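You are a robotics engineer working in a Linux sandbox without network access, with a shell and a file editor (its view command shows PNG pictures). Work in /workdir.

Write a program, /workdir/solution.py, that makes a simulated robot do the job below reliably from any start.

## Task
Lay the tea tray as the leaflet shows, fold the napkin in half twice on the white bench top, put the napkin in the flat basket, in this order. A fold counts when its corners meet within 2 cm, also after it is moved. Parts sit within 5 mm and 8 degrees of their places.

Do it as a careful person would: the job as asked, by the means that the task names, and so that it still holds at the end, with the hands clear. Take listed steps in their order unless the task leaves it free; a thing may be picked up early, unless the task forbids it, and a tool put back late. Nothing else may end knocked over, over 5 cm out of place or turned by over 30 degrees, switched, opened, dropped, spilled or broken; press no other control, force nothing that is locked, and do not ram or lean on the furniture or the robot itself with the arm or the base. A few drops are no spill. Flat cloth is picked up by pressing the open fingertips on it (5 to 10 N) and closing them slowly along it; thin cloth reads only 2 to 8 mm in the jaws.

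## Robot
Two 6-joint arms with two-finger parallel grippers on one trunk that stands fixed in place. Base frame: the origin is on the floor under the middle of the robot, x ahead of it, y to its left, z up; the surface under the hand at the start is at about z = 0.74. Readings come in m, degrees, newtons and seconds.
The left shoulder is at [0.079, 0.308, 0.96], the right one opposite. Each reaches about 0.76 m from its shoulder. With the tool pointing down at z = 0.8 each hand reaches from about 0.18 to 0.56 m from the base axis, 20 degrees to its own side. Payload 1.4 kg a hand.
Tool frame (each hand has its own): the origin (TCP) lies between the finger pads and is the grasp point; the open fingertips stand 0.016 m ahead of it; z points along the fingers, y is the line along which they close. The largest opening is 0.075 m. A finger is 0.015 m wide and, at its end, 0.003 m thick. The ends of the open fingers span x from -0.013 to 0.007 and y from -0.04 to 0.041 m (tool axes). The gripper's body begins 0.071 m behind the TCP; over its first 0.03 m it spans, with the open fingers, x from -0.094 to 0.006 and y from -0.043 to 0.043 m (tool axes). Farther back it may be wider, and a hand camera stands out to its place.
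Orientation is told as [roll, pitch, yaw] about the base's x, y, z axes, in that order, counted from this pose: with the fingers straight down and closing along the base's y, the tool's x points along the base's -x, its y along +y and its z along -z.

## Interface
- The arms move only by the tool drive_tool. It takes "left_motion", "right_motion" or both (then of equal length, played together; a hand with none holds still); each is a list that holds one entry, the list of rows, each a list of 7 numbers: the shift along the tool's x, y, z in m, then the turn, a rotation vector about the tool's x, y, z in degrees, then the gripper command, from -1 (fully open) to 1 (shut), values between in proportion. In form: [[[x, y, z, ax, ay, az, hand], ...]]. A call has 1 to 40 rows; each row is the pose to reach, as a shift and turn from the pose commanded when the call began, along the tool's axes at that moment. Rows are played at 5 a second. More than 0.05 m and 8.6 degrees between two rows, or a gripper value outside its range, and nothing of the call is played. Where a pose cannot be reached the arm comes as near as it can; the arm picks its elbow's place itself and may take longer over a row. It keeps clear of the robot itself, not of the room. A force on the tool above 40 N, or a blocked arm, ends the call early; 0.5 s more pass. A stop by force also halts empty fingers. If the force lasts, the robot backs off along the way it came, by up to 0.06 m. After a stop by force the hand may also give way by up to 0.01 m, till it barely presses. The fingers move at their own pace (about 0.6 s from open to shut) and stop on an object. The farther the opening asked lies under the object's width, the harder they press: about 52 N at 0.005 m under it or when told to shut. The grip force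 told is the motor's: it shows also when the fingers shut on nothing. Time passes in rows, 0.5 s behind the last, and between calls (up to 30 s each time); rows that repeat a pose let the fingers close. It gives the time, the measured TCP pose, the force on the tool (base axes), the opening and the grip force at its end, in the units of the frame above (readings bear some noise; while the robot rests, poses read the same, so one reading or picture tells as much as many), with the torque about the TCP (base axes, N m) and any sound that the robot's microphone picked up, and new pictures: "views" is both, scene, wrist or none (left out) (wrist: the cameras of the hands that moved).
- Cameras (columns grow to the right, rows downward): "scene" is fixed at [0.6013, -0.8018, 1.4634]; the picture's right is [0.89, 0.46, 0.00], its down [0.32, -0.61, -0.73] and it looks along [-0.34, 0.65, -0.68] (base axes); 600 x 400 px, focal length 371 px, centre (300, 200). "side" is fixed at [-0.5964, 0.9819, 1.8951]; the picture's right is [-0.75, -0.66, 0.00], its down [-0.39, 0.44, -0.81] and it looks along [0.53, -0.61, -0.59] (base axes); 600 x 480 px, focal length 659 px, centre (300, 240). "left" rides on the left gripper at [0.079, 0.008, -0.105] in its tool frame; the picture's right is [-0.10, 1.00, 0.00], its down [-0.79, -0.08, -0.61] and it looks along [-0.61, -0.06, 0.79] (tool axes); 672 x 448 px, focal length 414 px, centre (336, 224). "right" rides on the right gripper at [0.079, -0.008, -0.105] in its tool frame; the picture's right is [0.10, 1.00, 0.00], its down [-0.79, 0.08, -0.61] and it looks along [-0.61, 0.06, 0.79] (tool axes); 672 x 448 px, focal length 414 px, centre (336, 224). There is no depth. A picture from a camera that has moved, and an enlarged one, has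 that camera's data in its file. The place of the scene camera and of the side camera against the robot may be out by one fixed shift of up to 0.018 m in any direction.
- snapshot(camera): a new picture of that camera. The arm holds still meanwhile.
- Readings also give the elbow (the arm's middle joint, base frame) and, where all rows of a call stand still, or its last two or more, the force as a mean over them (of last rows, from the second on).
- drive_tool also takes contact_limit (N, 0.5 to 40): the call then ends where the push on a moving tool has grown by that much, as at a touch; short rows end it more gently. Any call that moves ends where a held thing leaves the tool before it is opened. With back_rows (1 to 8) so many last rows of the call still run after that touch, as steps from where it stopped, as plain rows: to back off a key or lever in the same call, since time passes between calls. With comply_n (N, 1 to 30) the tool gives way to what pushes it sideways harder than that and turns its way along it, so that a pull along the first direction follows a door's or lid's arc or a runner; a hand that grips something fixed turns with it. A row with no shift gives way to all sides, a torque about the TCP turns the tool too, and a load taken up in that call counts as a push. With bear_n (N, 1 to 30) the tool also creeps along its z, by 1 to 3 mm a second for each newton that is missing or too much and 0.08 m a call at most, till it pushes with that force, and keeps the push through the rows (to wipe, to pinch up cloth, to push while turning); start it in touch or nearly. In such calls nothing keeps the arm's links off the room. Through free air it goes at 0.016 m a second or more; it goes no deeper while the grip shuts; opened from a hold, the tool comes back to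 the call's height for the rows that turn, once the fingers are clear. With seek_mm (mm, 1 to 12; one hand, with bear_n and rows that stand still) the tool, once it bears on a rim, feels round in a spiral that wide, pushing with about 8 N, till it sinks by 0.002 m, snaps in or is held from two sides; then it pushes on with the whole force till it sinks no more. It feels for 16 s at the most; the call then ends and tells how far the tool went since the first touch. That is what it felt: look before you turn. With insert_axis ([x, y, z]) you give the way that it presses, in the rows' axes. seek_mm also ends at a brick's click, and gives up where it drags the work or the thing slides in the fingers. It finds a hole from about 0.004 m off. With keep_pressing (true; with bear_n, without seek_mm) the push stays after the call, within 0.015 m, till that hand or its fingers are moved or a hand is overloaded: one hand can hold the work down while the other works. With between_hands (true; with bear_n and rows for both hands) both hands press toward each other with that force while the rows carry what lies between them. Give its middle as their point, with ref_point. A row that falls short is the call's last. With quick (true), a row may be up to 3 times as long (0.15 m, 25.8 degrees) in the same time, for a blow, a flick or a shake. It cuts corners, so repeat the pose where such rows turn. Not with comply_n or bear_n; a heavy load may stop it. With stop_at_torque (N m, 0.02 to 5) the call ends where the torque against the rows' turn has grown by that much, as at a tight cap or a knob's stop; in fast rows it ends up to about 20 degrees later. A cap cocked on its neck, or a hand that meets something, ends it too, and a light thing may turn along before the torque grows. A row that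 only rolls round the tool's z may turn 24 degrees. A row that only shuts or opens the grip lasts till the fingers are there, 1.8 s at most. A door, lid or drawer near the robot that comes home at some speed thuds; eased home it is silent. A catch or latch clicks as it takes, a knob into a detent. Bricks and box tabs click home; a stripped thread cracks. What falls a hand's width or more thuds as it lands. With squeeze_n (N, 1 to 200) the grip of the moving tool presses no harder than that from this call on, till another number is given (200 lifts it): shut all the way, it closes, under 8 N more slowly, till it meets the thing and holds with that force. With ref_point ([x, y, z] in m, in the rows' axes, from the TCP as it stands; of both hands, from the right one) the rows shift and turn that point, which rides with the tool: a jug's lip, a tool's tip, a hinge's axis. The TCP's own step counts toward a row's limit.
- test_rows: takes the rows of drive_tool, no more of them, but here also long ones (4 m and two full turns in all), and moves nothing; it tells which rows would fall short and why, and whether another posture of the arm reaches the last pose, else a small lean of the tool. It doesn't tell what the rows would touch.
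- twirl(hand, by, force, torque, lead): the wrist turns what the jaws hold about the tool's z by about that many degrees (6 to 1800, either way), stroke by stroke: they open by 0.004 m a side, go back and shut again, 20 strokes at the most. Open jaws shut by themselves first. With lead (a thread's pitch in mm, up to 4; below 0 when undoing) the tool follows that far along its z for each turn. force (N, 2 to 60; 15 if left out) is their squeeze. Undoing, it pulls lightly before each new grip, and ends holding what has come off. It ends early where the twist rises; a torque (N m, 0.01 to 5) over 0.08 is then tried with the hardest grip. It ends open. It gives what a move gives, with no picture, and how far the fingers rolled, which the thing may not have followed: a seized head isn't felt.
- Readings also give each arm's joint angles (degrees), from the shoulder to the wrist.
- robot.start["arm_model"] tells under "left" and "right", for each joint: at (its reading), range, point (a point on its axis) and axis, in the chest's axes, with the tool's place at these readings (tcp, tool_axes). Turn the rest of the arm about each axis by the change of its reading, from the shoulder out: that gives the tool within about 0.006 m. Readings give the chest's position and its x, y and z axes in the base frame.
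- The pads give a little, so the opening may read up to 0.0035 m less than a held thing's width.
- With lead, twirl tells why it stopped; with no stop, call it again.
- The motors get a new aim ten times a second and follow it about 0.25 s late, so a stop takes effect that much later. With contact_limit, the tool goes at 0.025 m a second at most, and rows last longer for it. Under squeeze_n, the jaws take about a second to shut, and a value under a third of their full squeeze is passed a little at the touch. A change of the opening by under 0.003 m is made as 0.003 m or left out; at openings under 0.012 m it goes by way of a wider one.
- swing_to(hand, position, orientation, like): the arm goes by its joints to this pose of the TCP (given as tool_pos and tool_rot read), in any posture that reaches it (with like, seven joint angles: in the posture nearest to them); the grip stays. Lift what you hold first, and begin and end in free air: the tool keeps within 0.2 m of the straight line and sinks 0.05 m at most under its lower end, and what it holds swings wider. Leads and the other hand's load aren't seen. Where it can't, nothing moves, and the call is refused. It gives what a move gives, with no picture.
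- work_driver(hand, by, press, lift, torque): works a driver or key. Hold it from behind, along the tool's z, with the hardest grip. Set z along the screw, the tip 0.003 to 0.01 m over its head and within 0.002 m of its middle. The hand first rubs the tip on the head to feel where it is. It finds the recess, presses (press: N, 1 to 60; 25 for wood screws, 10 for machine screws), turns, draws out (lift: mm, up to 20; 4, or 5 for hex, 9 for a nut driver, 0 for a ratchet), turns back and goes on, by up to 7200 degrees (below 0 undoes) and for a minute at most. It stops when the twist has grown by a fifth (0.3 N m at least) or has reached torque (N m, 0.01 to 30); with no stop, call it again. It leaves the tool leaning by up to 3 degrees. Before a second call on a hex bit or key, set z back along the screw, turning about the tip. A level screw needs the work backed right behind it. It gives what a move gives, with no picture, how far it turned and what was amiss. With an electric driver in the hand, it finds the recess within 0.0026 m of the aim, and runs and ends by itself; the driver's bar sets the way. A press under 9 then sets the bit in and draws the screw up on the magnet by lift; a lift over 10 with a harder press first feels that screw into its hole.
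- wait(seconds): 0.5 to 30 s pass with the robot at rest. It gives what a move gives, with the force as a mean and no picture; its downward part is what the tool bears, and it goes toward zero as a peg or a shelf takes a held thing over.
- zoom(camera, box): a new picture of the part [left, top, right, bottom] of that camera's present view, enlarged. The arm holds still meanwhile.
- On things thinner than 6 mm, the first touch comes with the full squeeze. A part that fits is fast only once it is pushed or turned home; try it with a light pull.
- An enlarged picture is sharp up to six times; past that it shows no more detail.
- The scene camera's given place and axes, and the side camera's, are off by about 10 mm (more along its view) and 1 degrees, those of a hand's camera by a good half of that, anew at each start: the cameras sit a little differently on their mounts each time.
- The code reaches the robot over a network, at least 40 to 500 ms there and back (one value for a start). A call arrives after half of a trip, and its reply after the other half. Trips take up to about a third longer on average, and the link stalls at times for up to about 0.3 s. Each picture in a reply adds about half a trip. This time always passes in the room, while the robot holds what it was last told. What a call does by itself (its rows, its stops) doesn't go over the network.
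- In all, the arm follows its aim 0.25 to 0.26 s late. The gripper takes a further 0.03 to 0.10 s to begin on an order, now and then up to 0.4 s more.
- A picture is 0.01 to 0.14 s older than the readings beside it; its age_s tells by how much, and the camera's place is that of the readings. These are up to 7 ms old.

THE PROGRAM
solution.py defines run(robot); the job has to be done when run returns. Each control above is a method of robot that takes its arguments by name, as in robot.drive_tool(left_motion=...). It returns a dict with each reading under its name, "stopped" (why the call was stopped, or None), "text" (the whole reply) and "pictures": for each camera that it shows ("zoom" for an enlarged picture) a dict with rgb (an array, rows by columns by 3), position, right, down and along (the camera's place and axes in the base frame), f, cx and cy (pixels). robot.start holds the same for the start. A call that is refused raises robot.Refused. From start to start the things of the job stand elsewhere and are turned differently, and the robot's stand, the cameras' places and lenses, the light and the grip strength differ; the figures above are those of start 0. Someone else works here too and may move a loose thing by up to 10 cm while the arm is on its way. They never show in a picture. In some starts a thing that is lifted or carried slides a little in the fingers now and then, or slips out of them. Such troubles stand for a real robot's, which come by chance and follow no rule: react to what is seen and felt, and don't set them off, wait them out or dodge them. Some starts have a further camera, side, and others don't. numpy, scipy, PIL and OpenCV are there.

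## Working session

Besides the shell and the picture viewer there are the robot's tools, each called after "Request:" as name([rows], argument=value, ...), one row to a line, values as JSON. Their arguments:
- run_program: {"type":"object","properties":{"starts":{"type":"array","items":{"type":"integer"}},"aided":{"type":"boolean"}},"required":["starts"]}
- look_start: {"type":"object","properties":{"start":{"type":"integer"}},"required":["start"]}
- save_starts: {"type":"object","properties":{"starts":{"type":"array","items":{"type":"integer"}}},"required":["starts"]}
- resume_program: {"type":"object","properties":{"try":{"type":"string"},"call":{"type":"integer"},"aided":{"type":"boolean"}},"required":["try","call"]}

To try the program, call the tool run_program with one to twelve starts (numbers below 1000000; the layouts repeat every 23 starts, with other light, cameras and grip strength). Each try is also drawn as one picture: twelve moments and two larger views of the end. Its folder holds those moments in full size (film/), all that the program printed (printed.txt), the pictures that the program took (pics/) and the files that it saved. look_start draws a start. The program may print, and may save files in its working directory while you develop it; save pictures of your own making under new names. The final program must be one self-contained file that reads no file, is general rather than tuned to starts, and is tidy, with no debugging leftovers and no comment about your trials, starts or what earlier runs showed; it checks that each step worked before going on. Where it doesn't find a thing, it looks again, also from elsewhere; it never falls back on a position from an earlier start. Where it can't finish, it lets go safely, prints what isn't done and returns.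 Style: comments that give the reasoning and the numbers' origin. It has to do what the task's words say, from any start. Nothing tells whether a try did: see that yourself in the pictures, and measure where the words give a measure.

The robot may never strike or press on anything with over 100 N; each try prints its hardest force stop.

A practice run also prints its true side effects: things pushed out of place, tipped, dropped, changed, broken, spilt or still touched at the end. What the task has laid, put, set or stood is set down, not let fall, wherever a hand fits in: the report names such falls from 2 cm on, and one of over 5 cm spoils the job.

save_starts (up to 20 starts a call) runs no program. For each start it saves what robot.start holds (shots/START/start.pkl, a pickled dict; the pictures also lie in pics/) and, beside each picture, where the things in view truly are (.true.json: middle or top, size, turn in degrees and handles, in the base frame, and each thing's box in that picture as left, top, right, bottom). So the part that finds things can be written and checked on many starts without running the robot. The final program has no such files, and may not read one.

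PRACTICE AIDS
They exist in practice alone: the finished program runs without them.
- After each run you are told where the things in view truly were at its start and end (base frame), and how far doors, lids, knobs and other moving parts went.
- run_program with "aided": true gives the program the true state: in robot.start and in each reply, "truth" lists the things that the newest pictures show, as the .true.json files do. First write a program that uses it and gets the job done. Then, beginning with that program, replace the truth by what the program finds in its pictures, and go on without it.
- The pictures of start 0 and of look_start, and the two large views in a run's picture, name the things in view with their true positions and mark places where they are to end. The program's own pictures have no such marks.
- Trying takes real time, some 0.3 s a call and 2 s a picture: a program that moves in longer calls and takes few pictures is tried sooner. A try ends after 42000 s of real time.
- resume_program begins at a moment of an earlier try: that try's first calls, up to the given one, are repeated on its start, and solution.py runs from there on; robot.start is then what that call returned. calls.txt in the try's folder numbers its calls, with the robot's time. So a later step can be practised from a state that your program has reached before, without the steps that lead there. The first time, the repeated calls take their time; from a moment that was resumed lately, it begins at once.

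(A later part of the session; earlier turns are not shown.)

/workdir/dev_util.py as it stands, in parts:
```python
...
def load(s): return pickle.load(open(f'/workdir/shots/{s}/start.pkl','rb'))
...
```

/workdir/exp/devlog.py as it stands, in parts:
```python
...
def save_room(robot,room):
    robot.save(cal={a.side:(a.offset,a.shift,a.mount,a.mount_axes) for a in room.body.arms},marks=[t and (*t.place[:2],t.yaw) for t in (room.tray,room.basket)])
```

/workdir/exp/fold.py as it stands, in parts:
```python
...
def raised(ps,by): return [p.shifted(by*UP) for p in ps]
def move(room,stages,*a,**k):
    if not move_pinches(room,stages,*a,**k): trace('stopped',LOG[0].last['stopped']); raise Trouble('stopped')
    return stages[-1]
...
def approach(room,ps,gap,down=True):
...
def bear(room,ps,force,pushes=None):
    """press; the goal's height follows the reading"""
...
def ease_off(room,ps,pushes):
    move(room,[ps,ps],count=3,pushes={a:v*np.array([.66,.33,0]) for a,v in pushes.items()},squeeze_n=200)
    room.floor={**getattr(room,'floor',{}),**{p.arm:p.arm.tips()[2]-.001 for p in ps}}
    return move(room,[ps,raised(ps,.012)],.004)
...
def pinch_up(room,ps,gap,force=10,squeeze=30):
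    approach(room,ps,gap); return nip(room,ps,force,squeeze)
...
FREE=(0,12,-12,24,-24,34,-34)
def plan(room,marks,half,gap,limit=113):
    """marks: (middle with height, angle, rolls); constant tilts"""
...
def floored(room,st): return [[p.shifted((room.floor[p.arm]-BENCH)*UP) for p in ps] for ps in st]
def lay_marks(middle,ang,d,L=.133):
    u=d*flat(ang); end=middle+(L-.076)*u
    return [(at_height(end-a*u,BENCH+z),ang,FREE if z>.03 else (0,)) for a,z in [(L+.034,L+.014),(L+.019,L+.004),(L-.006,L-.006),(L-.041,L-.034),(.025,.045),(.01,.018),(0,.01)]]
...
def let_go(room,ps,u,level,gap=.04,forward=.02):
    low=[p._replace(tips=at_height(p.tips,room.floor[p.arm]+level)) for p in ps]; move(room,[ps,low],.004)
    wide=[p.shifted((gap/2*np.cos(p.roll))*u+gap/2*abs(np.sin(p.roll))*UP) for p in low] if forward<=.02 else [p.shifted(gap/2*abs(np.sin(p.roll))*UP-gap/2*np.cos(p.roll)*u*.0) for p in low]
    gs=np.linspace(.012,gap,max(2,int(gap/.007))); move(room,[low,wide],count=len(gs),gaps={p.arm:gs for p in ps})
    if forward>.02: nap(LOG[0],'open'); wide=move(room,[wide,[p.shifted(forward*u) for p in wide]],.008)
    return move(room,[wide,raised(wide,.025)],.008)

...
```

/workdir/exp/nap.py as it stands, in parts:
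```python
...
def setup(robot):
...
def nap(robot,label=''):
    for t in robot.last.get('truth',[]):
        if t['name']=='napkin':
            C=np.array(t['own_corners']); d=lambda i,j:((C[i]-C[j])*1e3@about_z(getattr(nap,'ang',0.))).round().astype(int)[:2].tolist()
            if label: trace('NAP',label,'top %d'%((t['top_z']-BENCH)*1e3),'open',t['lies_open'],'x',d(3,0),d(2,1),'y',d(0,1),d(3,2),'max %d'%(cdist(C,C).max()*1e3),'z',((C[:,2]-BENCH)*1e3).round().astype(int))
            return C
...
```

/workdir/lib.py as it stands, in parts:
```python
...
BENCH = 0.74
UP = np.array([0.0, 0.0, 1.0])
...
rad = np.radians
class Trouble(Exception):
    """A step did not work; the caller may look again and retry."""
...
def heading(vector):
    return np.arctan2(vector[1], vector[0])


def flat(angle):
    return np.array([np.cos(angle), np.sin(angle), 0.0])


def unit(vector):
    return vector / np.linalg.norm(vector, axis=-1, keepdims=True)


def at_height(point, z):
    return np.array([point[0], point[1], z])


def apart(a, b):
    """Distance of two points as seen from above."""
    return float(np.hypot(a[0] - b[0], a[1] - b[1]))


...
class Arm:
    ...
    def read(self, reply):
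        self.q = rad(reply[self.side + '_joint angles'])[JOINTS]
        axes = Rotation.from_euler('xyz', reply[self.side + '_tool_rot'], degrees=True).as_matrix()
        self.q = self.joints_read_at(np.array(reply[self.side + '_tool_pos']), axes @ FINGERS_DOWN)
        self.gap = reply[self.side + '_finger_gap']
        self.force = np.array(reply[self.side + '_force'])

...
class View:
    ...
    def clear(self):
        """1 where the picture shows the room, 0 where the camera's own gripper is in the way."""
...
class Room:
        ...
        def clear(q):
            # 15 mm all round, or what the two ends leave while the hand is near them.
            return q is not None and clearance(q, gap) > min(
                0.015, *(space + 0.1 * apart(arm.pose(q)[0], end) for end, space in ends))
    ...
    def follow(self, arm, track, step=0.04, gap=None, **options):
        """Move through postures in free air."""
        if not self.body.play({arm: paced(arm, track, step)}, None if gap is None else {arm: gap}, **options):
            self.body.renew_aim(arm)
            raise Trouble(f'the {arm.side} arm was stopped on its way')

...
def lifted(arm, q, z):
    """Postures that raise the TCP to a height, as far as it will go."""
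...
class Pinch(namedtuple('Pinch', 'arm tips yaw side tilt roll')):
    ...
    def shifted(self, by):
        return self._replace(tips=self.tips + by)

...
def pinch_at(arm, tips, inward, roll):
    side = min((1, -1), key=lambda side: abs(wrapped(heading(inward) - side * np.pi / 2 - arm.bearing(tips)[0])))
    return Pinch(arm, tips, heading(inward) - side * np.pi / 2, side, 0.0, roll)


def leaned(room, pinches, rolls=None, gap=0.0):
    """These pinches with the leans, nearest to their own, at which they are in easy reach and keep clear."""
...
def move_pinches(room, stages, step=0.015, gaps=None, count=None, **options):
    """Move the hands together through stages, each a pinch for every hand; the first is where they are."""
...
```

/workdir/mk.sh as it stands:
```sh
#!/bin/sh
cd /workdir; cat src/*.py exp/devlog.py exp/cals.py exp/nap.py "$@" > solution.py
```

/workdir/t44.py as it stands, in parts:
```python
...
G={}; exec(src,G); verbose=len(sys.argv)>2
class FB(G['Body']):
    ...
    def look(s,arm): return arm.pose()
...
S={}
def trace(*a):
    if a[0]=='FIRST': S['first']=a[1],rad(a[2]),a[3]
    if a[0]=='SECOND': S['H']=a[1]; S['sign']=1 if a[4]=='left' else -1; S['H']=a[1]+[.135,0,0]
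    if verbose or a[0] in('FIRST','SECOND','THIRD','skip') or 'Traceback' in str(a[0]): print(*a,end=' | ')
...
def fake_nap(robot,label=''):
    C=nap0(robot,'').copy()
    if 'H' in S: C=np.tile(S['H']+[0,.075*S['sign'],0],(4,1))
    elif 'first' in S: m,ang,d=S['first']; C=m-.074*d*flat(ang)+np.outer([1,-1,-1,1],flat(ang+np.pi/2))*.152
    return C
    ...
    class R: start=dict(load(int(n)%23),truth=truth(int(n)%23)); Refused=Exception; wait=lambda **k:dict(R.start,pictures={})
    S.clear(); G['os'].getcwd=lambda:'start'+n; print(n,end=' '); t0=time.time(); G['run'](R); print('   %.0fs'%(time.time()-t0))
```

View /workdir/v/a.png

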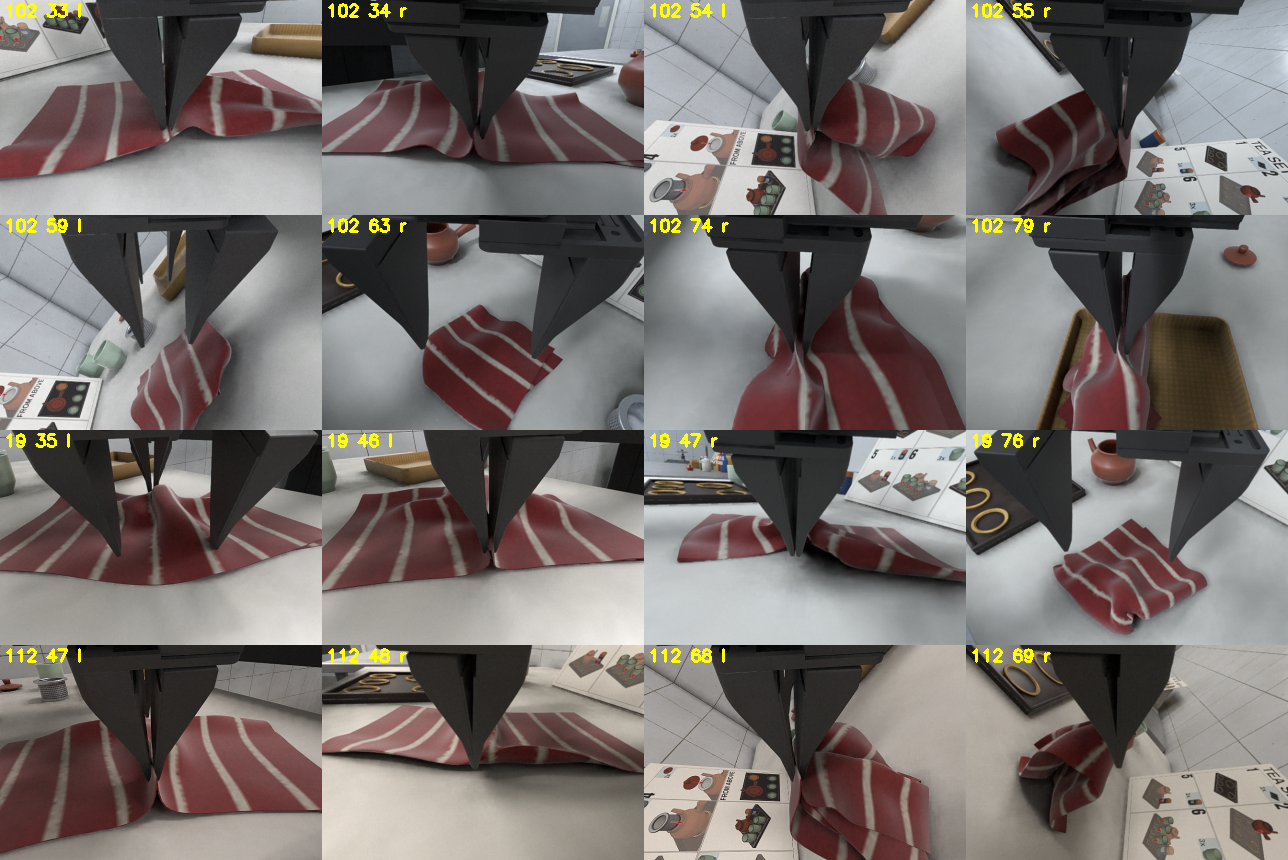

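```bash
cd /workdir
grep -h "press\|up \|FIRST" runs/028_start108/trace.txt runs/028_start8/trace.txt runs/028_start11/trace.txt | head -20 | cut -c1-140; python3 - <<'EOF'
import pickle
L=pickle.load(open('/workdir/runs/028_start100/log.pkl','rb'))['log']; print([l for l in L[-1]['r']['text'].split('\n') if not l.startswith(('left_','right_','chest'))])
EOF
cat > exp/s.py <<'EOF'
def ends(robot,k,u,v):
    """bottom corner from top corner at end k (0 left): inward along the strip, toward the crease, up; and the hems' lengths"""
    C=nap(robot); t,b=((3,0),(2,1))[k]; d=(C[b]-C[t])*1e3
    return '[%d %d %d|%d %d]'%(d@u,d@v,d[2],apart(C[3],C[2])*1e3,apart(C[0],C[1])*1e3)
def scrape(room,ps,gap,force,step=.0022,most=10,fixed=None):
    ps=[p._replace(roll=rad(fixed) if fixed else np.arcsin(step/gap)) for p in ps]; approach(room,ps,gap); ps,pushes=bear(room,ps,force); start=ps
    def at(g):
        roll=rad(fixed) if fixed else min(np.arcsin(step/max(g,.008)),rad(most))
        return [p._replace(roll=roll,tips=p.tips+(g*np.sin(roll)-gap*np.sin(p.roll))/2*UP) for p in start]
    now=gap; halts=0
    for _ in range(4):
        gs=np.linspace(now,.013,max(2,int((now-.013)/.005)+1))
        if now<.016 or move_pinches(room,[at(g) for g in gs],count=1,gaps={p.arm:np.r_[gs[1:]] for p in ps},pushes=pushes): break
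        now=max(p.arm.gap for p in ps); pushes=bear(room,at(now),force)[1]; halts+=1
    move_pinches(room,[at(.013),at(.004)],count=1,gaps={p.arm:0 for p in ps},pushes=pushes,squeeze_n=30); ps=at(.004); move_pinches(room,[ps,ps],count=3,pushes=pushes,squeeze_n=200)
    return ease_off(room,ps,pushes)
def drop(room,ps,gap=.05,level=.012):
    low=[p._replace(tips=at_height(p.tips,room.floor[p.arm]+level),roll=0.) for p in ps]; move(room,[ps,low],.008)
    wide=[p.shifted(-(gap/2-.004)*p.inward) for p in low]; gs=np.linspace(.012,gap,5); move_pinches(room,[low,wide],count=5,gaps={p.arm:gs for p in ps})
    return move(room,[wide,raised(wide,.04)],.012)
GRIPS=dict(A=(50,8,7,20,None),B=(45,10,7,20,None),C=(56,8,7,20,None),D=(50,8,7,10,None),E=(50,8,7,20,4),F=(55,-6,6,22,0),G=(46,-3,6,22,0),H=(50,8,12,20,None),S=(50,8,7,15,None))
CREASE=dict(a=(50,8,7,32,None),b=(55,-6,8,32,0),c=(50,8,7,42,None),d=(55,-6,8,42,0))
def run(robot):
    global rep
    rep=lambda *a:None; tr=globals()['trace']; globals()['trace']=lambda *a: a[0]=='up' or tr(*a)
    robot,room,n=setup(robot); B=room.body; X,Y=flat(0),flat(np.pi/2); nap.ang=0.
    i='100 102 103 11 8 6 2 0 19 111 108 21'.split().index(n); names=iter((list(GRIPS)*20)[i*6:]); cn=iter((list(CREASE)*20)[i*2:])
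    room.park=lambda arm:None
    def frame():
        C=nap(robot); w=unit(at_height((C[[0,3]]-C[[1,2]]).mean(0),0)); return C,w,np.cross(UP,w)
    def test(k,name):
        C,w,v=frame(); u=-w*(1-2*k); arm=B.arms[k]; two=C[[(3,0),(2,1)][k],:]; gap,out,force,inset,fixed=GRIPS.get(name) or CREASE[name]; gap,out,inset=gap/1e3,out/1e3,inset/1e3
        along=(min if out>0 else max)(two@u); across=max(two@v); s0=ends(robot,k,u,v)
        if name=='S': p=pinch_at(arm,at_height((max(two@u)+inset)*u+(min(two@v)+gap/2-out)*v,BENCH+.001),v,0.)
        else: p=pinch_at(arm,at_height((along+gap/2-out)*u+(across+(inset if name in GRIPS else .146-inset))*v,BENCH+.001),u,0.)
        try:
            ps=leaned(room,[p],gap=gap); ps=pinch_up(room,ps,gap,force) if fixed==0 else scrape(room,ps,gap,force,fixed=fixed)
        except Trouble as e: trace('skip',name,e); room.follow(arm,lifted(arm,arm.goal,.80)); return
        high=[p._replace(roll=0.,tips=p.tips+.04*UP+.02*u) for p in ps]; move(room,[ps,high],.012); s1=ends(robot,k,u,v); g=arm.gap; robot.tag=name; B.look(arm)
        drop(room,move(room,[high,[p.shifted(-.005*u) for p in ps]],.012)); trace(name,arm.side[0],'%.1f'%(g*1e3),s0,s1,ends(robot,k,u,v)); robot.tag=name+'r'; B.look(arm); robot.tag=''
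    def lay(st,ps):
        st=floored(room,st); move(room,[ps]+st[1:4],.016); move(room,st[3:],.014); let_go(room,st[-1],-X,.007)
        trace('FOLD',ends(robot,0,-Y,-X),ends(robot,1,Y,-X))
    def marks(first,ang,roll): 
        l=lay_marks(mid,0.,-1); return [(at_height(first,BENCH+.001),ang,(roll,)),(at_height(first+.02*X,BENCH+.07),ang,FREE),(at_height((first+l[0][0])/2,l[0][0][2]+.012),ang/2,FREE)]+l
    try:
        C=nap(robot); c=C.mean(0); mid=np.array([.375,c[1],BENCH])
        st=plan(room,marks(c,heading((C[[3,2]]-C[[0,1]]).mean(0)),0),.122,.055); lay(st,pinch_up(room,st[0],.055))
        for r in range(3):
            for k in (0,1): test(k,next(names))
            if r==2: break
            C,w,v=frame(); gap=(.046,.04,.054)[i%3]; st=plan(room,marks(C.mean(0)+(.146+.008-gap/2)*v,heading(-v),2),.122,gap)
            if not st: raise Trouble('no rehang')
            ps=pinch_up(room,st[0],gap,7); trace('rehang',gap,[a.gap for a in B.arms]); lay(st,ps)
        for k in (0,1): test(k,next(cn))
    except Trouble as e: print('GAVE UP',robot.tag,e); trace('GAVE UP',e)
    except Exception:
        import traceback; trace(traceback.format_exc()); print('CRASH')
    finally: save_room(robot,room)
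EOF
python3 - <<'EOF'
s=open('/workdir/t44.py').read()
s=s.replace("    if 'H' in S:","    if os.environ.get('STRIP') and S.setdefault('n',[0]).append(0) is None and len(S['n'])>2: return np.array([.451,C[:,1].mean(),BENCH])+np.outer([1,-1,-1,1],[0,.152,0])\n    if 'H' in S:")
s=s.replace("    S.clear();","    G['trace']=trace; S.clear();").replace("'skip')","'skip','GAVE UP')")
open('/workdir/t44.py','w').write(s)
EOF
./mk.sh exp/fold.py exp/s.py && (STRIP=1 python3 t44.py 100,102,103,11,8,6 > /tmp/a.txt & STRIP=1 python3 t44.py 2,0,19,111,108,21 > /tmp/b.txt; wait; cat /tmp/a.txt /tmp/b.txt | tr -d '\n' | sed -E 's/ +/ /g; s/([0-9]+s)/\1\n/g; s/(FIRST|SECOND|THIRD)[^|]*\|//g' | cut -c1-330)
```

```text
2 FIRST [0.39,-0.048,0.74] 55 -1 0 [1, 1] [0, 0]
11 press l 0 [2.9,-0.2,1.] roll 0.1 9.3 0.0549 r 0 [2.2,-0.7,1.] roll 0.1 10.0 0.0549
15 up [0.0019, 0.002]
29 press l 24 [0.9,1.7,1.] roll 0.5 6.7 0.0598 r 24 [-1.3,1.,1.] roll 0.5 6.6 0.0603
33 up [0.0019, 0.0019]
2 FIRST [0.39,0.042,0.74] -50 -1 1 [-1, -1] [0, 0]
11 press l 0 [-0.2,1.,1.] roll 0.4 9.9 0.0549 r 0 [-0.3,-0.8,1.] roll -0.1 10.5 0.0549
15 up [0.002, 0.0017]
30 press l 24 [-0.,0.3,1.] roll 0.2 10.2 0.0641 r 32 [1.1,0.6,1.] roll 0.1 10.0 0.0636
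34 up [0.0017, 0.0028]
2 FIRST [0.405,0.022,0.74] -50 -1 2 [-1, -1] [0, 8]
11 press l 0 [-2.,-0.6,1.] roll -0.0 10.0 0.0549 r 8 [0.2,-1.9,1.] roll -0.3 9.6 0.0549
15 up [0.0018, 0.0018]
29 press l 24 [-0.5,0.3,1.] roll -0.3 16.8 0.064 r 32 [0.,-0.5,1.] roll -0.3 17.6 0.064
33 up [0.0018, 0.0018]
['clock: 41.8', "right hand out of reach, approached as far as the arm can: row 5 (row 5: the arm would meet the robot's body; short by 0.007 m and 0.0 degrees)", "left joints allow a turn about the tool's z of: [170.0, -60.0]", "right joints allow a turn about the tool's z of: [0.0, -60.0]"]
100 rows 1250 arms apart 0.033 4s
102 rows 1237 arms apart 0.031 4s
103 rows 1237 arms apart 0.032 5s
11 rows 1249 arms apart 0.033 5s
8 rows 1232 arms apart 0.031 4s
6 rows 1243 arms apart 0.013 4s
2 rows 1248 arms apart 0.009 4s
0 skip S the left arm does not reach that far | BIGROW ['run:2103', 'test:2091', 'follow:1163'] rows 1172 arms apart 0.025 4s
19 rows 1238 arms apart 0.009 4s
111 rows 1250 arms apart 0.01 5s
108 rows 1236 arms apart 0.009 4s
21 skip D the hands do not reach the napkin there | skip H the hands do not reach the napkin there | skip c the hands do not reach the napkin there | rows 925 arms apart 0.009 3s
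```

Request:
run_program(starts=[100,102,103,11,8,6,2,0,19,111,108,21], aided=true)

```text
start 100: the program ran to its end; ended at 344 s after 200 calls; force stops 0; side effects: none; picture: runs/029_start100/film.png
truly, at the start (base frame, m): tea tray middle [0.321, 0.421, 0.748], turned -77.0 degrees; clay teapot middle [0.54, 0.249, 0.773], turned 10.0 degrees; tea tin middle [0.62, 0.45, 0.774], turned -54.0 degrees; small cup middle [0.296, 0.226, 0.768], turned -7.0 degrees; small cup middle [0.508, -0.215, 0.768], turned -23.0 degrees; small cup middle [0.513, -0.429, 0.768], turned -31.0 degrees; tea strainer middle [0.602, -0.327, 0.758], turned 117.0 degrees; teapot lid middle [0.499, -0.301, 0.753], turned -85.0 degrees; napkin middle [0.384, -0.001, 0.74], its own corners [[0.229, 0.158, 0.742], [0.226, -0.145, 0.741], [0.53, -0.153, 0.741], [0.532, 0.149, 0.741]], 100% lying open; white bench top top [0.528, 0.0, 0.74], turned -90.0 degrees; napkin basket top [0.299, -0.322, 0.744], turned -93.0 degrees; flat basket middle [0.299, -0.322, 0.754], turned -93.0 degrees
truly, at the end (base frame, m): tea tray middle [0.321, 0.421, 0.748], turned -77.0 degrees; clay teapot middle [0.54, 0.249, 0.773], turned 10.0 degrees; tea tin middle [0.62, 0.45, 0.774], turned -54.0 degrees; small cup middle [0.296, 0.226, 0.768], turned -7.0 degrees; small cup middle [0.508, -0.215, 0.768], turned -23.0 degrees; small cup middle [0.513, -0.429, 0.768], turned -31.0 degrees; tea strainer middle [0.602, -0.327, 0.758], turned 117.0 degrees; teapot lid middle [0.499, -0.301, 0.753], turned -85.0 degrees; napkin middle [0.375, 0.01, 0.743], its own corners [[0.425, 0.163, 0.741], [0.427, -0.129, 0.743], [0.438, -0.129, 0.741], [0.453, 0.152, 0.741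]], 51% lying open; white bench top top [0.528, 0.0, 0.74], turned -90.0 degrees; flat basket middle [0.299, -0.322, 0.754], turned -93.0 degrees; leaflet middle [0.759, 0.009, 0.873], turned -90.0 degrees

start 102: the program ran to its end; ended at 336 s after 204 calls; force stops 0; side effects: none; picture: runs/029_start102/film.png
truly, at the start (base frame, m): tea tray middle [0.298, 0.346, 0.748], turned -91.0 degrees; clay teapot middle [0.528, 0.232, 0.773], turned -14.0 degrees; tea tin middle [0.709, 0.344, 0.774], turned 104.0 degrees; small cup middle [0.481, 0.455, 0.768], turned 46.0 degrees; small cup middle [0.549, -0.198, 0.768], turned 107.0 degrees; small cup middle [0.663, -0.268, 0.768], turned 169.0 degrees; tea strainer middle [0.456, -0.194, 0.758], turned 5.0 degrees; teapot lid middle [0.569, -0.456, 0.753], turned -9.0 degrees; napkin middle [0.384, -0.001, 0.74], its own corners [[0.229, 0.158, 0.742], [0.226, -0.145, 0.741], [0.53, -0.153, 0.741], [0.532, 0.149, 0.741]], 100% lying open; white bench top top [0.528, 0.0, 0.74], turned -90.0 degrees; napkin basket top [0.29, -0.309, 0.744], turned -86.0 degrees; flat basket middle [0.29, -0.309, 0.754], turned -86.0 degrees
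truly, at the end (base frame, m): tea tray middle [0.298, 0.346, 0.748], turned -91.0 degrees; clay teapot middle [0.528, 0.232, 0.773], turned -14.0 degrees; tea tin middle [0.709, 0.344, 0.774], turned 104.0 degrees; small cup middle [0.481, 0.455, 0.768], turned 46.0 degrees; small cup middle [0.549, -0.198, 0.768], turned 107.0 degrees; small cup middle [0.663, -0.268, 0.768], turned 169.0 degrees; tea strainer middle [0.462, -0.216, 0.759], turned 6.0 degrees; teapot lid middle [0.569, -0.456, 0.753], turned -9.0 degrees; napkin middle [0.372, -0.007, 0.744], its own corners [[0.405, 0.15, 0.741], [0.428, -0.137, 0.741], [0.425, -0.158, 0.741], [0.443, 0.132, 0.741]], 50% lying open; white bench top top [0.528, 0.0, 0.74], turned -90.0 degrees; napkin basket top [0.29, -0.309, 0.744], turned -86.0 degrees; flat basket middle [0.29, -0.309, 0.754], turned -86.0 degrees; leaflet middle [0.723, 0.001, 0.873], turned -90.0 degrees

start 103: the program ran to its end; ended at 359 s after 203 calls; force stops 0; side effects: none; picture: runs/029_start103/film.png
truly, at the start (base frame, m): tea tray middle [0.373, 0.486, 0.748], turned 86.0 degrees; clay teapot middle [0.55, 0.246, 0.773], turned -9.0 degrees; tea tin middle [0.592, 0.383, 0.774], turned -148.0 degrees; small cup middle [0.625, 0.484, 0.768], turned -12.0 degrees; small cup middle [0.697, -0.273, 0.768], turned 96.0 degrees; small cup middle [0.554, -0.358, 0.768], turned 58.0 degrees; tea strainer middle [0.546, -0.449, 0.758], turned 82.0 degrees; teapot lid middle [0.456, -0.282, 0.753], turned -28.0 degrees; napkin middle [0.384, -0.001, 0.74], its own corners [[0.229, 0.158, 0.742], [0.226, -0.145, 0.741], [0.53, -0.153, 0.741], [0.532, 0.149, 0.741]], 100% lying open; white bench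 top top [0.528, 0.0, 0.74], turned -90.0 degrees; napkin basket top [0.283, -0.289, 0.744], turned -91.0 degrees; flat basket middle [0.283, -0.289, 0.754], turned -91.0 degrees
truly, at the end (base frame, m): tea tray middle [0.373, 0.486, 0.748], turned 86.0 degrees; clay teapot middle [0.55, 0.246, 0.773], turned -9.0 degrees; tea tin middle [0.592, 0.383, 0.774], turned -148.0 degrees; small cup middle [0.625, 0.484, 0.768], turned -12.0 degrees; small cup middle [0.697, -0.273, 0.768], turned 96.0 degrees; small cup middle [0.554, -0.358, 0.768], turned 58.0 degrees; tea strainer middle [0.546, -0.449, 0.758], turned 82.0 degrees; teapot lid middle [0.456, -0.282, 0.753], turned -28.0 degrees; napkin middle [0.362, 0.016, 0.744], its own corners [[0.377, 0.16, 0.741], [0.434, -0.063, 0.742], [0.45, -0.126, 0.741], [0.419, 0.166, 0.741]], 50% lying open; white bench top top [0.528, 0.0, 0.74], turned -90.0 degrees; napkin basket top [0.283, -0.289, 0.744], turned -91.0 degrees; flat basket middle [0.283, -0.289, 0.754], turned -91.0 degrees; leaflet middle [0.745, 0.088, 0.873], turned -92.0 degrees

start 11: the program ran to its end; ended at 368 s after 212 calls; force stops 0; side effects: none; picture: runs/029_start11/film.png
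truly, at the start (base frame, m): tea tray middle [0.373, 0.486, 0.748], turned 86.0 degrees; clay teapot middle [0.55, 0.246, 0.773], turned -9.0 degrees; tea tin middle [0.592, 0.383, 0.774], turned -148.0 degrees; small cup middle [0.625, 0.484, 0.768], turned -12.0 degrees; small cup middle [0.697, -0.273, 0.768], turned 96.0 degrees; small cup middle [0.554, -0.358, 0.768], turned 58.0 degrees; tea strainer middle [0.546, -0.449, 0.758], turned 82.0 degrees; teapot lid middle [0.456, -0.282, 0.753], turned -28.0 degrees; napkin middle [0.384, -0.001, 0.74], its own corners [[0.229, 0.158, 0.742], [0.226, -0.145, 0.741], [0.53, -0.153, 0.741], [0.532, 0.149, 0.741]], 100% lying open; white bench top top [0.528, 0.0, 0.74], turned -90.0 degrees; napkin basket top [0.283, -0.289, 0.744], turned -91.0 degrees; flat basket middle [0.283, -0.289, 0.754], turned -91.0 degrees
truly, at the end (base frame, m): tea tray middle [0.373, 0.486, 0.748], turned 86.0 degrees; clay teapot middle [0.55, 0.246, 0.773], turned -9.0 degrees; tea tin middle [0.592, 0.383, 0.774], turned -148.0 degrees; small cup middle [0.625, 0.484, 0.768], turned -12.0 degrees; small cup middle [0.697, -0.273, 0.768], turned 96.0 degrees; small cup middle [0.554, -0.358, 0.768], turned 58.0 degrees; tea strainer middle [0.546, -0.449, 0.758], turned 82.0 degrees; teapot lid middle [0.456, -0.282, 0.753], turned -28.0 degrees; napkin middle [0.368, 0.003, 0.743], its own corners [[0.406, 0.171, 0.742], [0.461, -0.117, 0.741], [0.415, -0.148, 0.744], [0.436, 0.137, 0.741]], 51% lying open; white bench top top [0.528, 0.0, 0.74], turned -90.0 degrees; napkin basket top [0.283, -0.289, 0.744], turned -91.0 degrees; flat basket middle [0.283, -0.289, 0.754], turned -91.0 degrees; leaflet middle [0.745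, 0.088, 0.873], turned -92.0 degrees

start 8: the program ran to its end; ended at 138 s after 68 calls; force stops 0; side effects: tea napkin is still touched; picture: runs/029_start8/film.png
truly, at the start (base frame, m): tea tray middle [0.321, 0.421, 0.748], turned -77.0 degrees; clay teapot middle [0.54, 0.249, 0.773], turned 10.0 degrees; tea tin middle [0.62, 0.45, 0.774], turned -54.0 degrees; small cup middle [0.296, 0.226, 0.768], turned -7.0 degrees; small cup middle [0.508, -0.215, 0.768], turned -23.0 degrees; small cup middle [0.513, -0.429, 0.768], turned -31.0 degrees; tea strainer middle [0.602, -0.327, 0.758], turned 117.0 degrees; teapot lid middle [0.499, -0.301, 0.753], turned -85.0 degrees; napkin middle [0.384, -0.001, 0.74], its own corners [[0.229, 0.158, 0.742], [0.226, -0.145, 0.741], [0.53, -0.153, 0.741], [0.532, 0.149, 0.741]], 100% lying open; white bench top top [0.528, 0.0, 0.74], turned -90.0 degrees; napkin basket top [0.299, -0.322, 0.744], turned -93.0 degrees; flat basket middle [0.299, -0.322, 0.754], turned -93.0 degrees
truly, at the end (base frame, m): tea tray middle [0.321, 0.421, 0.748], turned -77.0 degrees; clay teapot middle [0.54, 0.249, 0.773], turned 10.0 degrees; tea tin middle [0.62, 0.45, 0.774], turned -54.0 degrees; small cup middle [0.296, 0.226, 0.768], turned -7.0 degrees; small cup middle [0.508, -0.215, 0.768], turned -23.0 degrees; small cup middle [0.513, -0.429, 0.768], turned -31.0 degrees; tea strainer middle [0.602, -0.327, 0.758], turned 117.0 degrees; teapot lid middle [0.499, -0.301, 0.753], turned -85.0 degrees; napkin middle [0.382, -0.008, 0.743], its own corners [[0.448, 0.151, 0.741], [0.45, -0.142, 0.741], [0.451, -0.157, 0.741], [0.448, 0.133, 0.742]], 50% lying open; white bench top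 top [0.528, 0.0, 0.74], turned -90.0 degrees; napkin basket top [0.299, -0.322, 0.744], turned -93.0 degrees; flat basket middle [0.299, -0.322, 0.754], turned -93.0 degrees; leaflet middle [0.759, 0.009, 0.873], turned -90.0 degrees
GAVE UP  stopped

start 6: the program ran to its end; ended at 271 s after 158 calls; force stops 0; side effects: tea napkin is still touched; picture: runs/029_start6/film.png
truly, at the start (base frame, m): tea tray middle [0.322, 0.469, 0.748], turned 88.0 degrees; clay teapot middle [0.544, 0.408, 0.773], turned -46.0 degrees; tea tin middle [0.484, 0.541, 0.774], turned 74.0 degrees; small cup middle [0.596, 0.263, 0.768], turned 142.0 degrees; small cup middle [0.618, -0.144, 0.768], turned 171.0 degrees; small cup middle [0.461, -0.381, 0.768], turned -163.0 degrees; tea strainer middle [0.554, -0.413, 0.758], turned 175.0 degrees; teapot lid middle [0.592, 0.013, 0.753], turned 14.0 degrees; napkin middle [0.362, 0.1, 0.74], its own corners [[0.218, 0.269, 0.742], [0.195, -0.032, 0.741], [0.497, -0.062, 0.741], [0.52, 0.239, 0.741]], 100% lying open; white bench top top [0.528, 0.1, 0.74], turned -90.0 degrees; napkin basket top [0.355, -0.203, 0.744], turned -102.0 degrees; flat basket middle [0.355, -0.203, 0.754], turned -102.0 degrees; leaflet middle [0.757, 0.158, 0.873], turned -87.0 degrees
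truly, at the end (base frame, m): tea tray middle [0.322, 0.469, 0.748], turned 88.0 degrees; clay teapot middle [0.544, 0.408, 0.773], turned -46.0 degrees; tea tin middle [0.484, 0.541, 0.774], turned 74.0 degrees; small cup middle [0.596, 0.263, 0.768], turned 142.0 degrees; small cup middle [0.618, -0.144, 0.768], turned 171.0 degrees; small cup middle [0.461, -0.381, 0.768], turned -163.0 degrees; tea strainer middle [0.554, -0.413, 0.758], turned 175.0 degrees; teapot lid middle [0.592, 0.013, 0.753], turned 14.0 degrees; napkin middle [0.38, 0.043, 0.751], its own corners [[0.36, 0.164, 0.741], [0.412, -0.043, 0.741], [0.416, -0.056, 0.774], [0.368, 0.162, 0.741]], 32% lying open; white bench top top [0.528, 0.1, 0.74], turned -90.0 degrees; napkin basket top [0.355, -0.203, 0.744], turned -102.0 degrees; flat basket middle [0.355, -0.203, 0.754], turned -102.0 degrees; leaflet middle [0.757, 0.158, 0.873], turned -87.0 degrees
GAVE UP  stopped

start 2: the program ran to its end; ended at 335 s after 201 calls; force stops 0; side effects: none; picture: runs/029_start2/film.png
truly, at the start (base frame, m): tea tray middle [0.367, 0.387, 0.748], turned -87.0 degrees; clay teapot middle [0.578, 0.322, 0.773], turned 0.0 degrees; tea tin middle [0.76, 0.353, 0.774], turned -31.0 degrees; small cup middle [0.649, 0.528, 0.768], turned -75.0 degrees; small cup middle [0.676, -0.341, 0.768], turned -127.0 degrees; small cup middle [0.637, -0.237, 0.768], turned 156.0 degrees; tea strainer middle [0.546, -0.172, 0.758], turned -99.0 degrees; teapot lid middle [0.554, -0.351, 0.753], turned -85.0 degrees; napkin middle [0.452, 0.05, 0.74], its own corners [[0.287, 0.199, 0.742], [0.303, -0.103, 0.741], [0.607, -0.093, 0.741], [0.591, 0.209, 0.741]], 100% lying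 open; white bench top top [0.578, 0.05, 0.74], turned -90.0 degrees; napkin basket top [0.354, -0.275, 0.744], turned -99.0 degrees; flat basket middle [0.354, -0.275, 0.754], turned -99.0 degrees
truly, at the end (base frame, m): tea tray middle [0.367, 0.387, 0.748], turned -87.0 degrees; clay teapot middle [0.578, 0.322, 0.773], turned 0.0 degrees; tea tin middle [0.76, 0.353, 0.774], turned -31.0 degrees; small cup middle [0.649, 0.528, 0.768], turned -75.0 degrees; small cup middle [0.676, -0.341, 0.768], turned -127.0 degrees; small cup middle [0.637, -0.237, 0.768], turned 156.0 degrees; tea strainer middle [0.546, -0.172, 0.758], turned -99.0 degrees; teapot lid middle [0.554, -0.351, 0.753], turned -85.0 degrees; napkin middle [0.358, 0.042, 0.745], its own corners [[0.349, 0.204, 0.741], [0.434, -0.064, 0.741], [0.434, -0.086, 0.741], [0.442, 0.178, 0.741]], 54% lying open; white bench top top [0.578, 0.05, 0.74], turned -90.0 degrees; napkin basket top [0.354, -0.275, 0.744], turned -99.0 degrees; flat basket middle [0.354, -0.275, 0.754], turned -99.0 degrees; leaflet middle [0.773, 0.032, 0.873], turned -89.0 degrees

start 0: the program ran to its end; ended at 330 s after 196 calls; force stops 0; side effects: none; picture: runs/029_start0/film.png
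truly, at the start (base frame, m): tea tray middle [0.309, 0.223, 0.748], turned -93.0 degrees; clay teapot middle [0.52, 0.067, 0.773], turned 4.0 degrees; tea tin middle [0.429, 0.404, 0.774], turned 87.0 degrees; small cup middle [0.576, 0.263, 0.768], turned -158.0 degrees; small cup middle [0.442, -0.382, 0.768], turned 43.0 degrees; small cup middle [0.611, -0.466, 0.768], turned 127.0 degrees; tea strainer middle [0.559, -0.351, 0.758], turned 93.0 degrees; teapot lid middle [0.441, -0.494, 0.753], turned -67.0 degrees; napkin middle [0.384, -0.151, 0.74], its own corners [[0.229, 0.008, 0.742], [0.226, -0.295, 0.741], [0.53, -0.303, 0.741], [0.532, -0.001, 0.741]], 100% lying open; white bench top top [0.528, -0.15, 0.74], turned -90.0 degrees; napkin basket top [0.283, -0.45, 0.744], turned -91.0 degrees; flat basket middle [0.283, -0.45, 0.754], turned -91.0 degrees; leaflet middle [0.743, -0.137, 0.873], turned -89.0 degrees
truly, at the end (base frame, m): tea tray middle [0.309, 0.223, 0.748], turned -93.0 degrees; clay teapot middle [0.521, 0.068, 0.773], turned 4.0 degrees; tea tin middle [0.429, 0.404, 0.774], turned 87.0 degrees; small cup middle [0.576, 0.263, 0.768], turned -158.0 degrees; small cup middle [0.442, -0.384, 0.768], turned 43.0 degrees; small cup middle [0.611, -0.466, 0.768], turned 127.0 degrees; tea strainer middle [0.559, -0.351, 0.758], turned 93.0 degrees; teapot lid middle [0.441, -0.494, 0.753], turned -67.0 degrees; napkin middle [0.373, -0.138, 0.743], its own corners [[0.421, 0.024, 0.741], [0.413, -0.255, 0.741], [0.437, -0.294, 0.741], [0.449, 0.002, 0.741]], 51% lying open; white bench top top [0.528, -0.15, 0.74], turned -90.0 degrees; napkin basket top [0.283, -0.45, 0.744], turned -91.0 degrees; flat basket middle [0.283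, -0.45, 0.754], turned -91.0 degrees; leaflet middle [0.743, -0.137, 0.873], turned -89.0 degrees

start 19: the program ran to its end; ended at 320 s after 202 calls; force stops 0; side effects: none; picture: runs/029_start19/film.png
truly, at the start (base frame, m): tea tray middle [0.363, 0.283, 0.748], turned -90.0 degrees; clay teapot middle [0.565, 0.188, 0.773], turned 3.0 degrees; tea tin middle [0.764, 0.268, 0.774], turned -118.0 degrees; small cup middle [0.487, 0.484, 0.768], turned 100.0 degrees; small cup middle [0.535, -0.304, 0.768], turned -117.0 degrees; small cup middle [0.53, -0.396, 0.768], turned -152.0 degrees; tea strainer middle [0.714, -0.318, 0.758], turned -98.0 degrees; teapot lid middle [0.741, -0.41, 0.753], turned -84.0 degrees; napkin middle [0.45, -0.064, 0.74], its own corners [[0.304, 0.103, 0.742], [0.284, -0.198, 0.741], [0.587, -0.225, 0.741], [0.607, 0.077, 0.741]], 100% lying open; white bench top top [0.578, -0.05, 0.74], turned -90.0 degrees; napkin basket top [0.342, -0.336, 0.744], turned -84.0 degrees; flat basket middle [0.342, -0.336, 0.754], turned -84.0 degrees
truly, at the end (base frame, m): tea tray middle [0.363, 0.283, 0.748], turned -90.0 degrees; clay teapot middle [0.565, 0.188, 0.773], turned 3.0 degrees; tea tin middle [0.764, 0.268, 0.774], turned -118.0 degrees; small cup middle [0.487, 0.484, 0.768], turned 100.0 degrees; small cup middle [0.535, -0.304, 0.768], turned -117.0 degrees; small cup middle [0.53, -0.396, 0.768], turned -152.0 degrees; tea strainer middle [0.714, -0.318, 0.758], turned -98.0 degrees; teapot lid middle [0.741, -0.41, 0.753], turned -84.0 degrees; napkin middle [0.373, -0.017, 0.743], its own corners [[0.421, 0.123, 0.741], [0.403, -0.172, 0.741], [0.476, -0.141, 0.741], [0.412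, 0.138, 0.759]], 54% lying open; white bench top top [0.578, -0.05, 0.74], turned -90.0 degrees; napkin basket top [0.341, -0.34, 0.744], turned -85.0 degrees; flat basket middle [0.341, -0.34, 0.754], turned -85.0 degrees

start 111: the program ran to its end; ended at 217 s after 126 calls; force stops 0; side effects: tea napkin is still touched; picture: runs/029_start111/film.png
truly, at the start (base frame, m): tea tray middle [0.363, 0.283, 0.748], turned -90.0 degrees; clay teapot middle [0.565, 0.188, 0.773], turned 3.0 degrees; tea tin middle [0.764, 0.268, 0.774], turned -118.0 degrees; small cup middle [0.487, 0.484, 0.768], turned 100.0 degrees; small cup middle [0.535, -0.304, 0.768], turned -117.0 degrees; small cup middle [0.53, -0.396, 0.768], turned -152.0 degrees; tea strainer middle [0.714, -0.318, 0.758], turned -98.0 degrees; teapot lid middle [0.741, -0.41, 0.753], turned -84.0 degrees; napkin middle [0.45, -0.064, 0.74], its own corners [[0.304, 0.103, 0.742], [0.284, -0.198, 0.741], [0.587, -0.225, 0.741], [0.607, 0.077, 0.741]], 100% lying open; white bench top top [0.578, -0.05, 0.74], turned -90.0 degrees; napkin basket top [0.342, -0.336, 0.744], turned -84.0 degrees; flat basket middle [0.342, -0.336, 0.754], turned -84.0 degrees
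truly, at the end (base frame, m): tea tray middle [0.363, 0.283, 0.748], turned -90.0 degrees; clay teapot middle [0.565, 0.188, 0.773], turned 3.0 degrees; tea tin middle [0.764, 0.268, 0.774], turned -118.0 degrees; small cup middle [0.487, 0.484, 0.768], turned 100.0 degrees; small cup middle [0.535, -0.304, 0.768], turned -117.0 degrees; small cup middle [0.53, -0.396, 0.768], turned -152.0 degrees; tea strainer middle [0.714, -0.318, 0.758], turned -98.0 degrees; teapot lid middle [0.741, -0.41, 0.753], turned -84.0 degrees; napkin middle [0.377, -0.056, 0.745], its own corners [[0.438, 0.087, 0.741], [0.435, -0.19, 0.741], [0.47, -0.185, 0.741], [0.408, 0.103, 0.741]], 48% lying open; white bench top top [0.578, -0.05, 0.74], turned -90.0 degrees; napkin basket top [0.342, -0.336, 0.744], turned -84.0 degrees; flat basket middle [0.342, -0.336, 0.754], turned -84.0 degrees
GAVE UP  stopped

start 108: the program ran to its end; ended at 339 s after 207 calls; force stops 0; side effects: none; picture: runs/029_start108/film.png
truly, at the start (base frame, m): tea tray middle [0.301, 0.243, 0.748], turned -93.0 degrees; clay teapot middle [0.504, 0.232, 0.773], turned -14.0 degrees; tea tin middle [0.486, 0.484, 0.774], turned 78.0 degrees; small cup middle [0.471, 0.403, 0.768], turned 0.0 degrees; small cup middle [0.513, -0.262, 0.768], turned -95.0 degrees; small cup middle [0.579, -0.177, 0.768], turned 157.0 degrees; tea strainer middle [0.474, -0.385, 0.758], turned -111.0 degrees; teapot lid middle [0.582, -0.354, 0.753], turned 156.0 degrees; napkin middle [0.384, -0.051, 0.74], its own corners [[0.229, 0.108, 0.742], [0.226, -0.195, 0.741], [0.53, -0.203, 0.741], [0.532, 0.099, 0.741]], 100% lying open; white bench top top [0.528, -0.05, 0.74], turned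 -90.0 degrees; napkin basket top [0.287, -0.361, 0.744], turned -91.0 degrees; flat basket middle [0.287, -0.361, 0.754], turned -91.0 degrees
truly, at the end (base frame, m): tea tray middle [0.301, 0.246, 0.748], turned -93.0 degrees; clay teapot middle [0.504, 0.232, 0.773], turned -14.0 degrees; tea tin middle [0.486, 0.484, 0.774], turned 78.0 degrees; small cup middle [0.471, 0.403, 0.768], turned 0.0 degrees; small cup middle [0.513, -0.262, 0.768], turned -95.0 degrees; small cup middle [0.579, -0.177, 0.768], turned 157.0 degrees; tea strainer middle [0.474, -0.385, 0.758], turned -111.0 degrees; teapot lid middle [0.582, -0.354, 0.753], turned 156.0 degrees; napkin middle [0.365, -0.047, 0.743], its own corners [[0.401, 0.107, 0.741], [0.428, -0.176, 0.741], [0.456, -0.183, 0.741], [0.41, 0.104, 0.741]], 50% lying open; white bench top top [0.528, -0.05, 0.74], turned -90.0 degrees; napkin basket top [0.287, -0.361, 0.744], turned -91.0 degrees; flat basket middle [0.287, -0.361, 0.754], turned -91.0 degrees; leaflet middle [0.767, -0.05, 0.873], turned -90.0 degrees

start 21: the program ran to its end; ended at 231 s after 141 calls; force stops 0; side effects: none; picture: runs/029_start21/film.png
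truly, at the start (base frame, m): tea tray middle [0.368, 0.238, 0.748], turned -90.0 degrees; clay teapot middle [0.573, 0.18, 0.773], turned 1.0 degrees; tea tin middle [0.377, 0.45, 0.774], turned -75.0 degrees; small cup middle [0.547, 0.374, 0.768], turned 33.0 degrees; small cup middle [0.628, -0.204, 0.768], turned -59.0 degrees; small cup middle [0.593, -0.466, 0.768], turned -101.0 degrees; tea strainer middle [0.585, -0.317, 0.758], turned -25.0 degrees; teapot lid middle [0.368, -0.515, 0.753], turned -49.0 degrees; napkin middle [0.415, -0.046, 0.74], its own corners [[0.26, 0.112, 0.742], [0.257, -0.19, 0.741], [0.561, -0.198, 0.741], [0.563, 0.104, 0.741]], 100% lying open; white bench top top [0.578, -0.05, 0.74], turned -90.0 degrees; napkin basket top [0.366, -0.32, 0.744], turned -92.0 degrees; flat basket middle [0.366, -0.32, 0.754], turned -92.0 degrees; leaflet middle [0.754, 0.064, 0.873], turned -90.0 degrees
truly, at the end (base frame, m): tea tray middle [0.368, 0.238, 0.748], turned -90.0 degrees; clay teapot middle [0.573, 0.18, 0.773], turned 1.0 degrees; tea tin middle [0.377, 0.45, 0.774], turned -75.0 degrees; small cup middle [0.547, 0.374, 0.768], turned 33.0 degrees; small cup middle [0.628, -0.204, 0.768], turned -59.0 degrees; small cup middle [0.593, -0.466, 0.768], turned -101.0 degrees; tea strainer middle [0.585, -0.317, 0.758], turned -25.0 degrees; teapot lid middle [0.368, -0.515, 0.753], turned -49.0 degrees; napkin middle [0.358, -0.07, 0.746], its own corners [[0.41, 0.085, 0.741], [0.378, -0.211, 0.741], [0.4, -0.21, 0.741], [0.419, 0.073, 0.744]], 49% lying open; white bench top top [0.578, -0.05, 0.74], turned -90.0 degrees; napkin basket top [0.366, -0.32, 0.744], turned -92.0 degrees; flat basket middle [0.366, -0.32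, 0.754], turned -92.0 degrees; leaflet middle [0.754, 0.064, 0.873], turned -90.0 degrees
```

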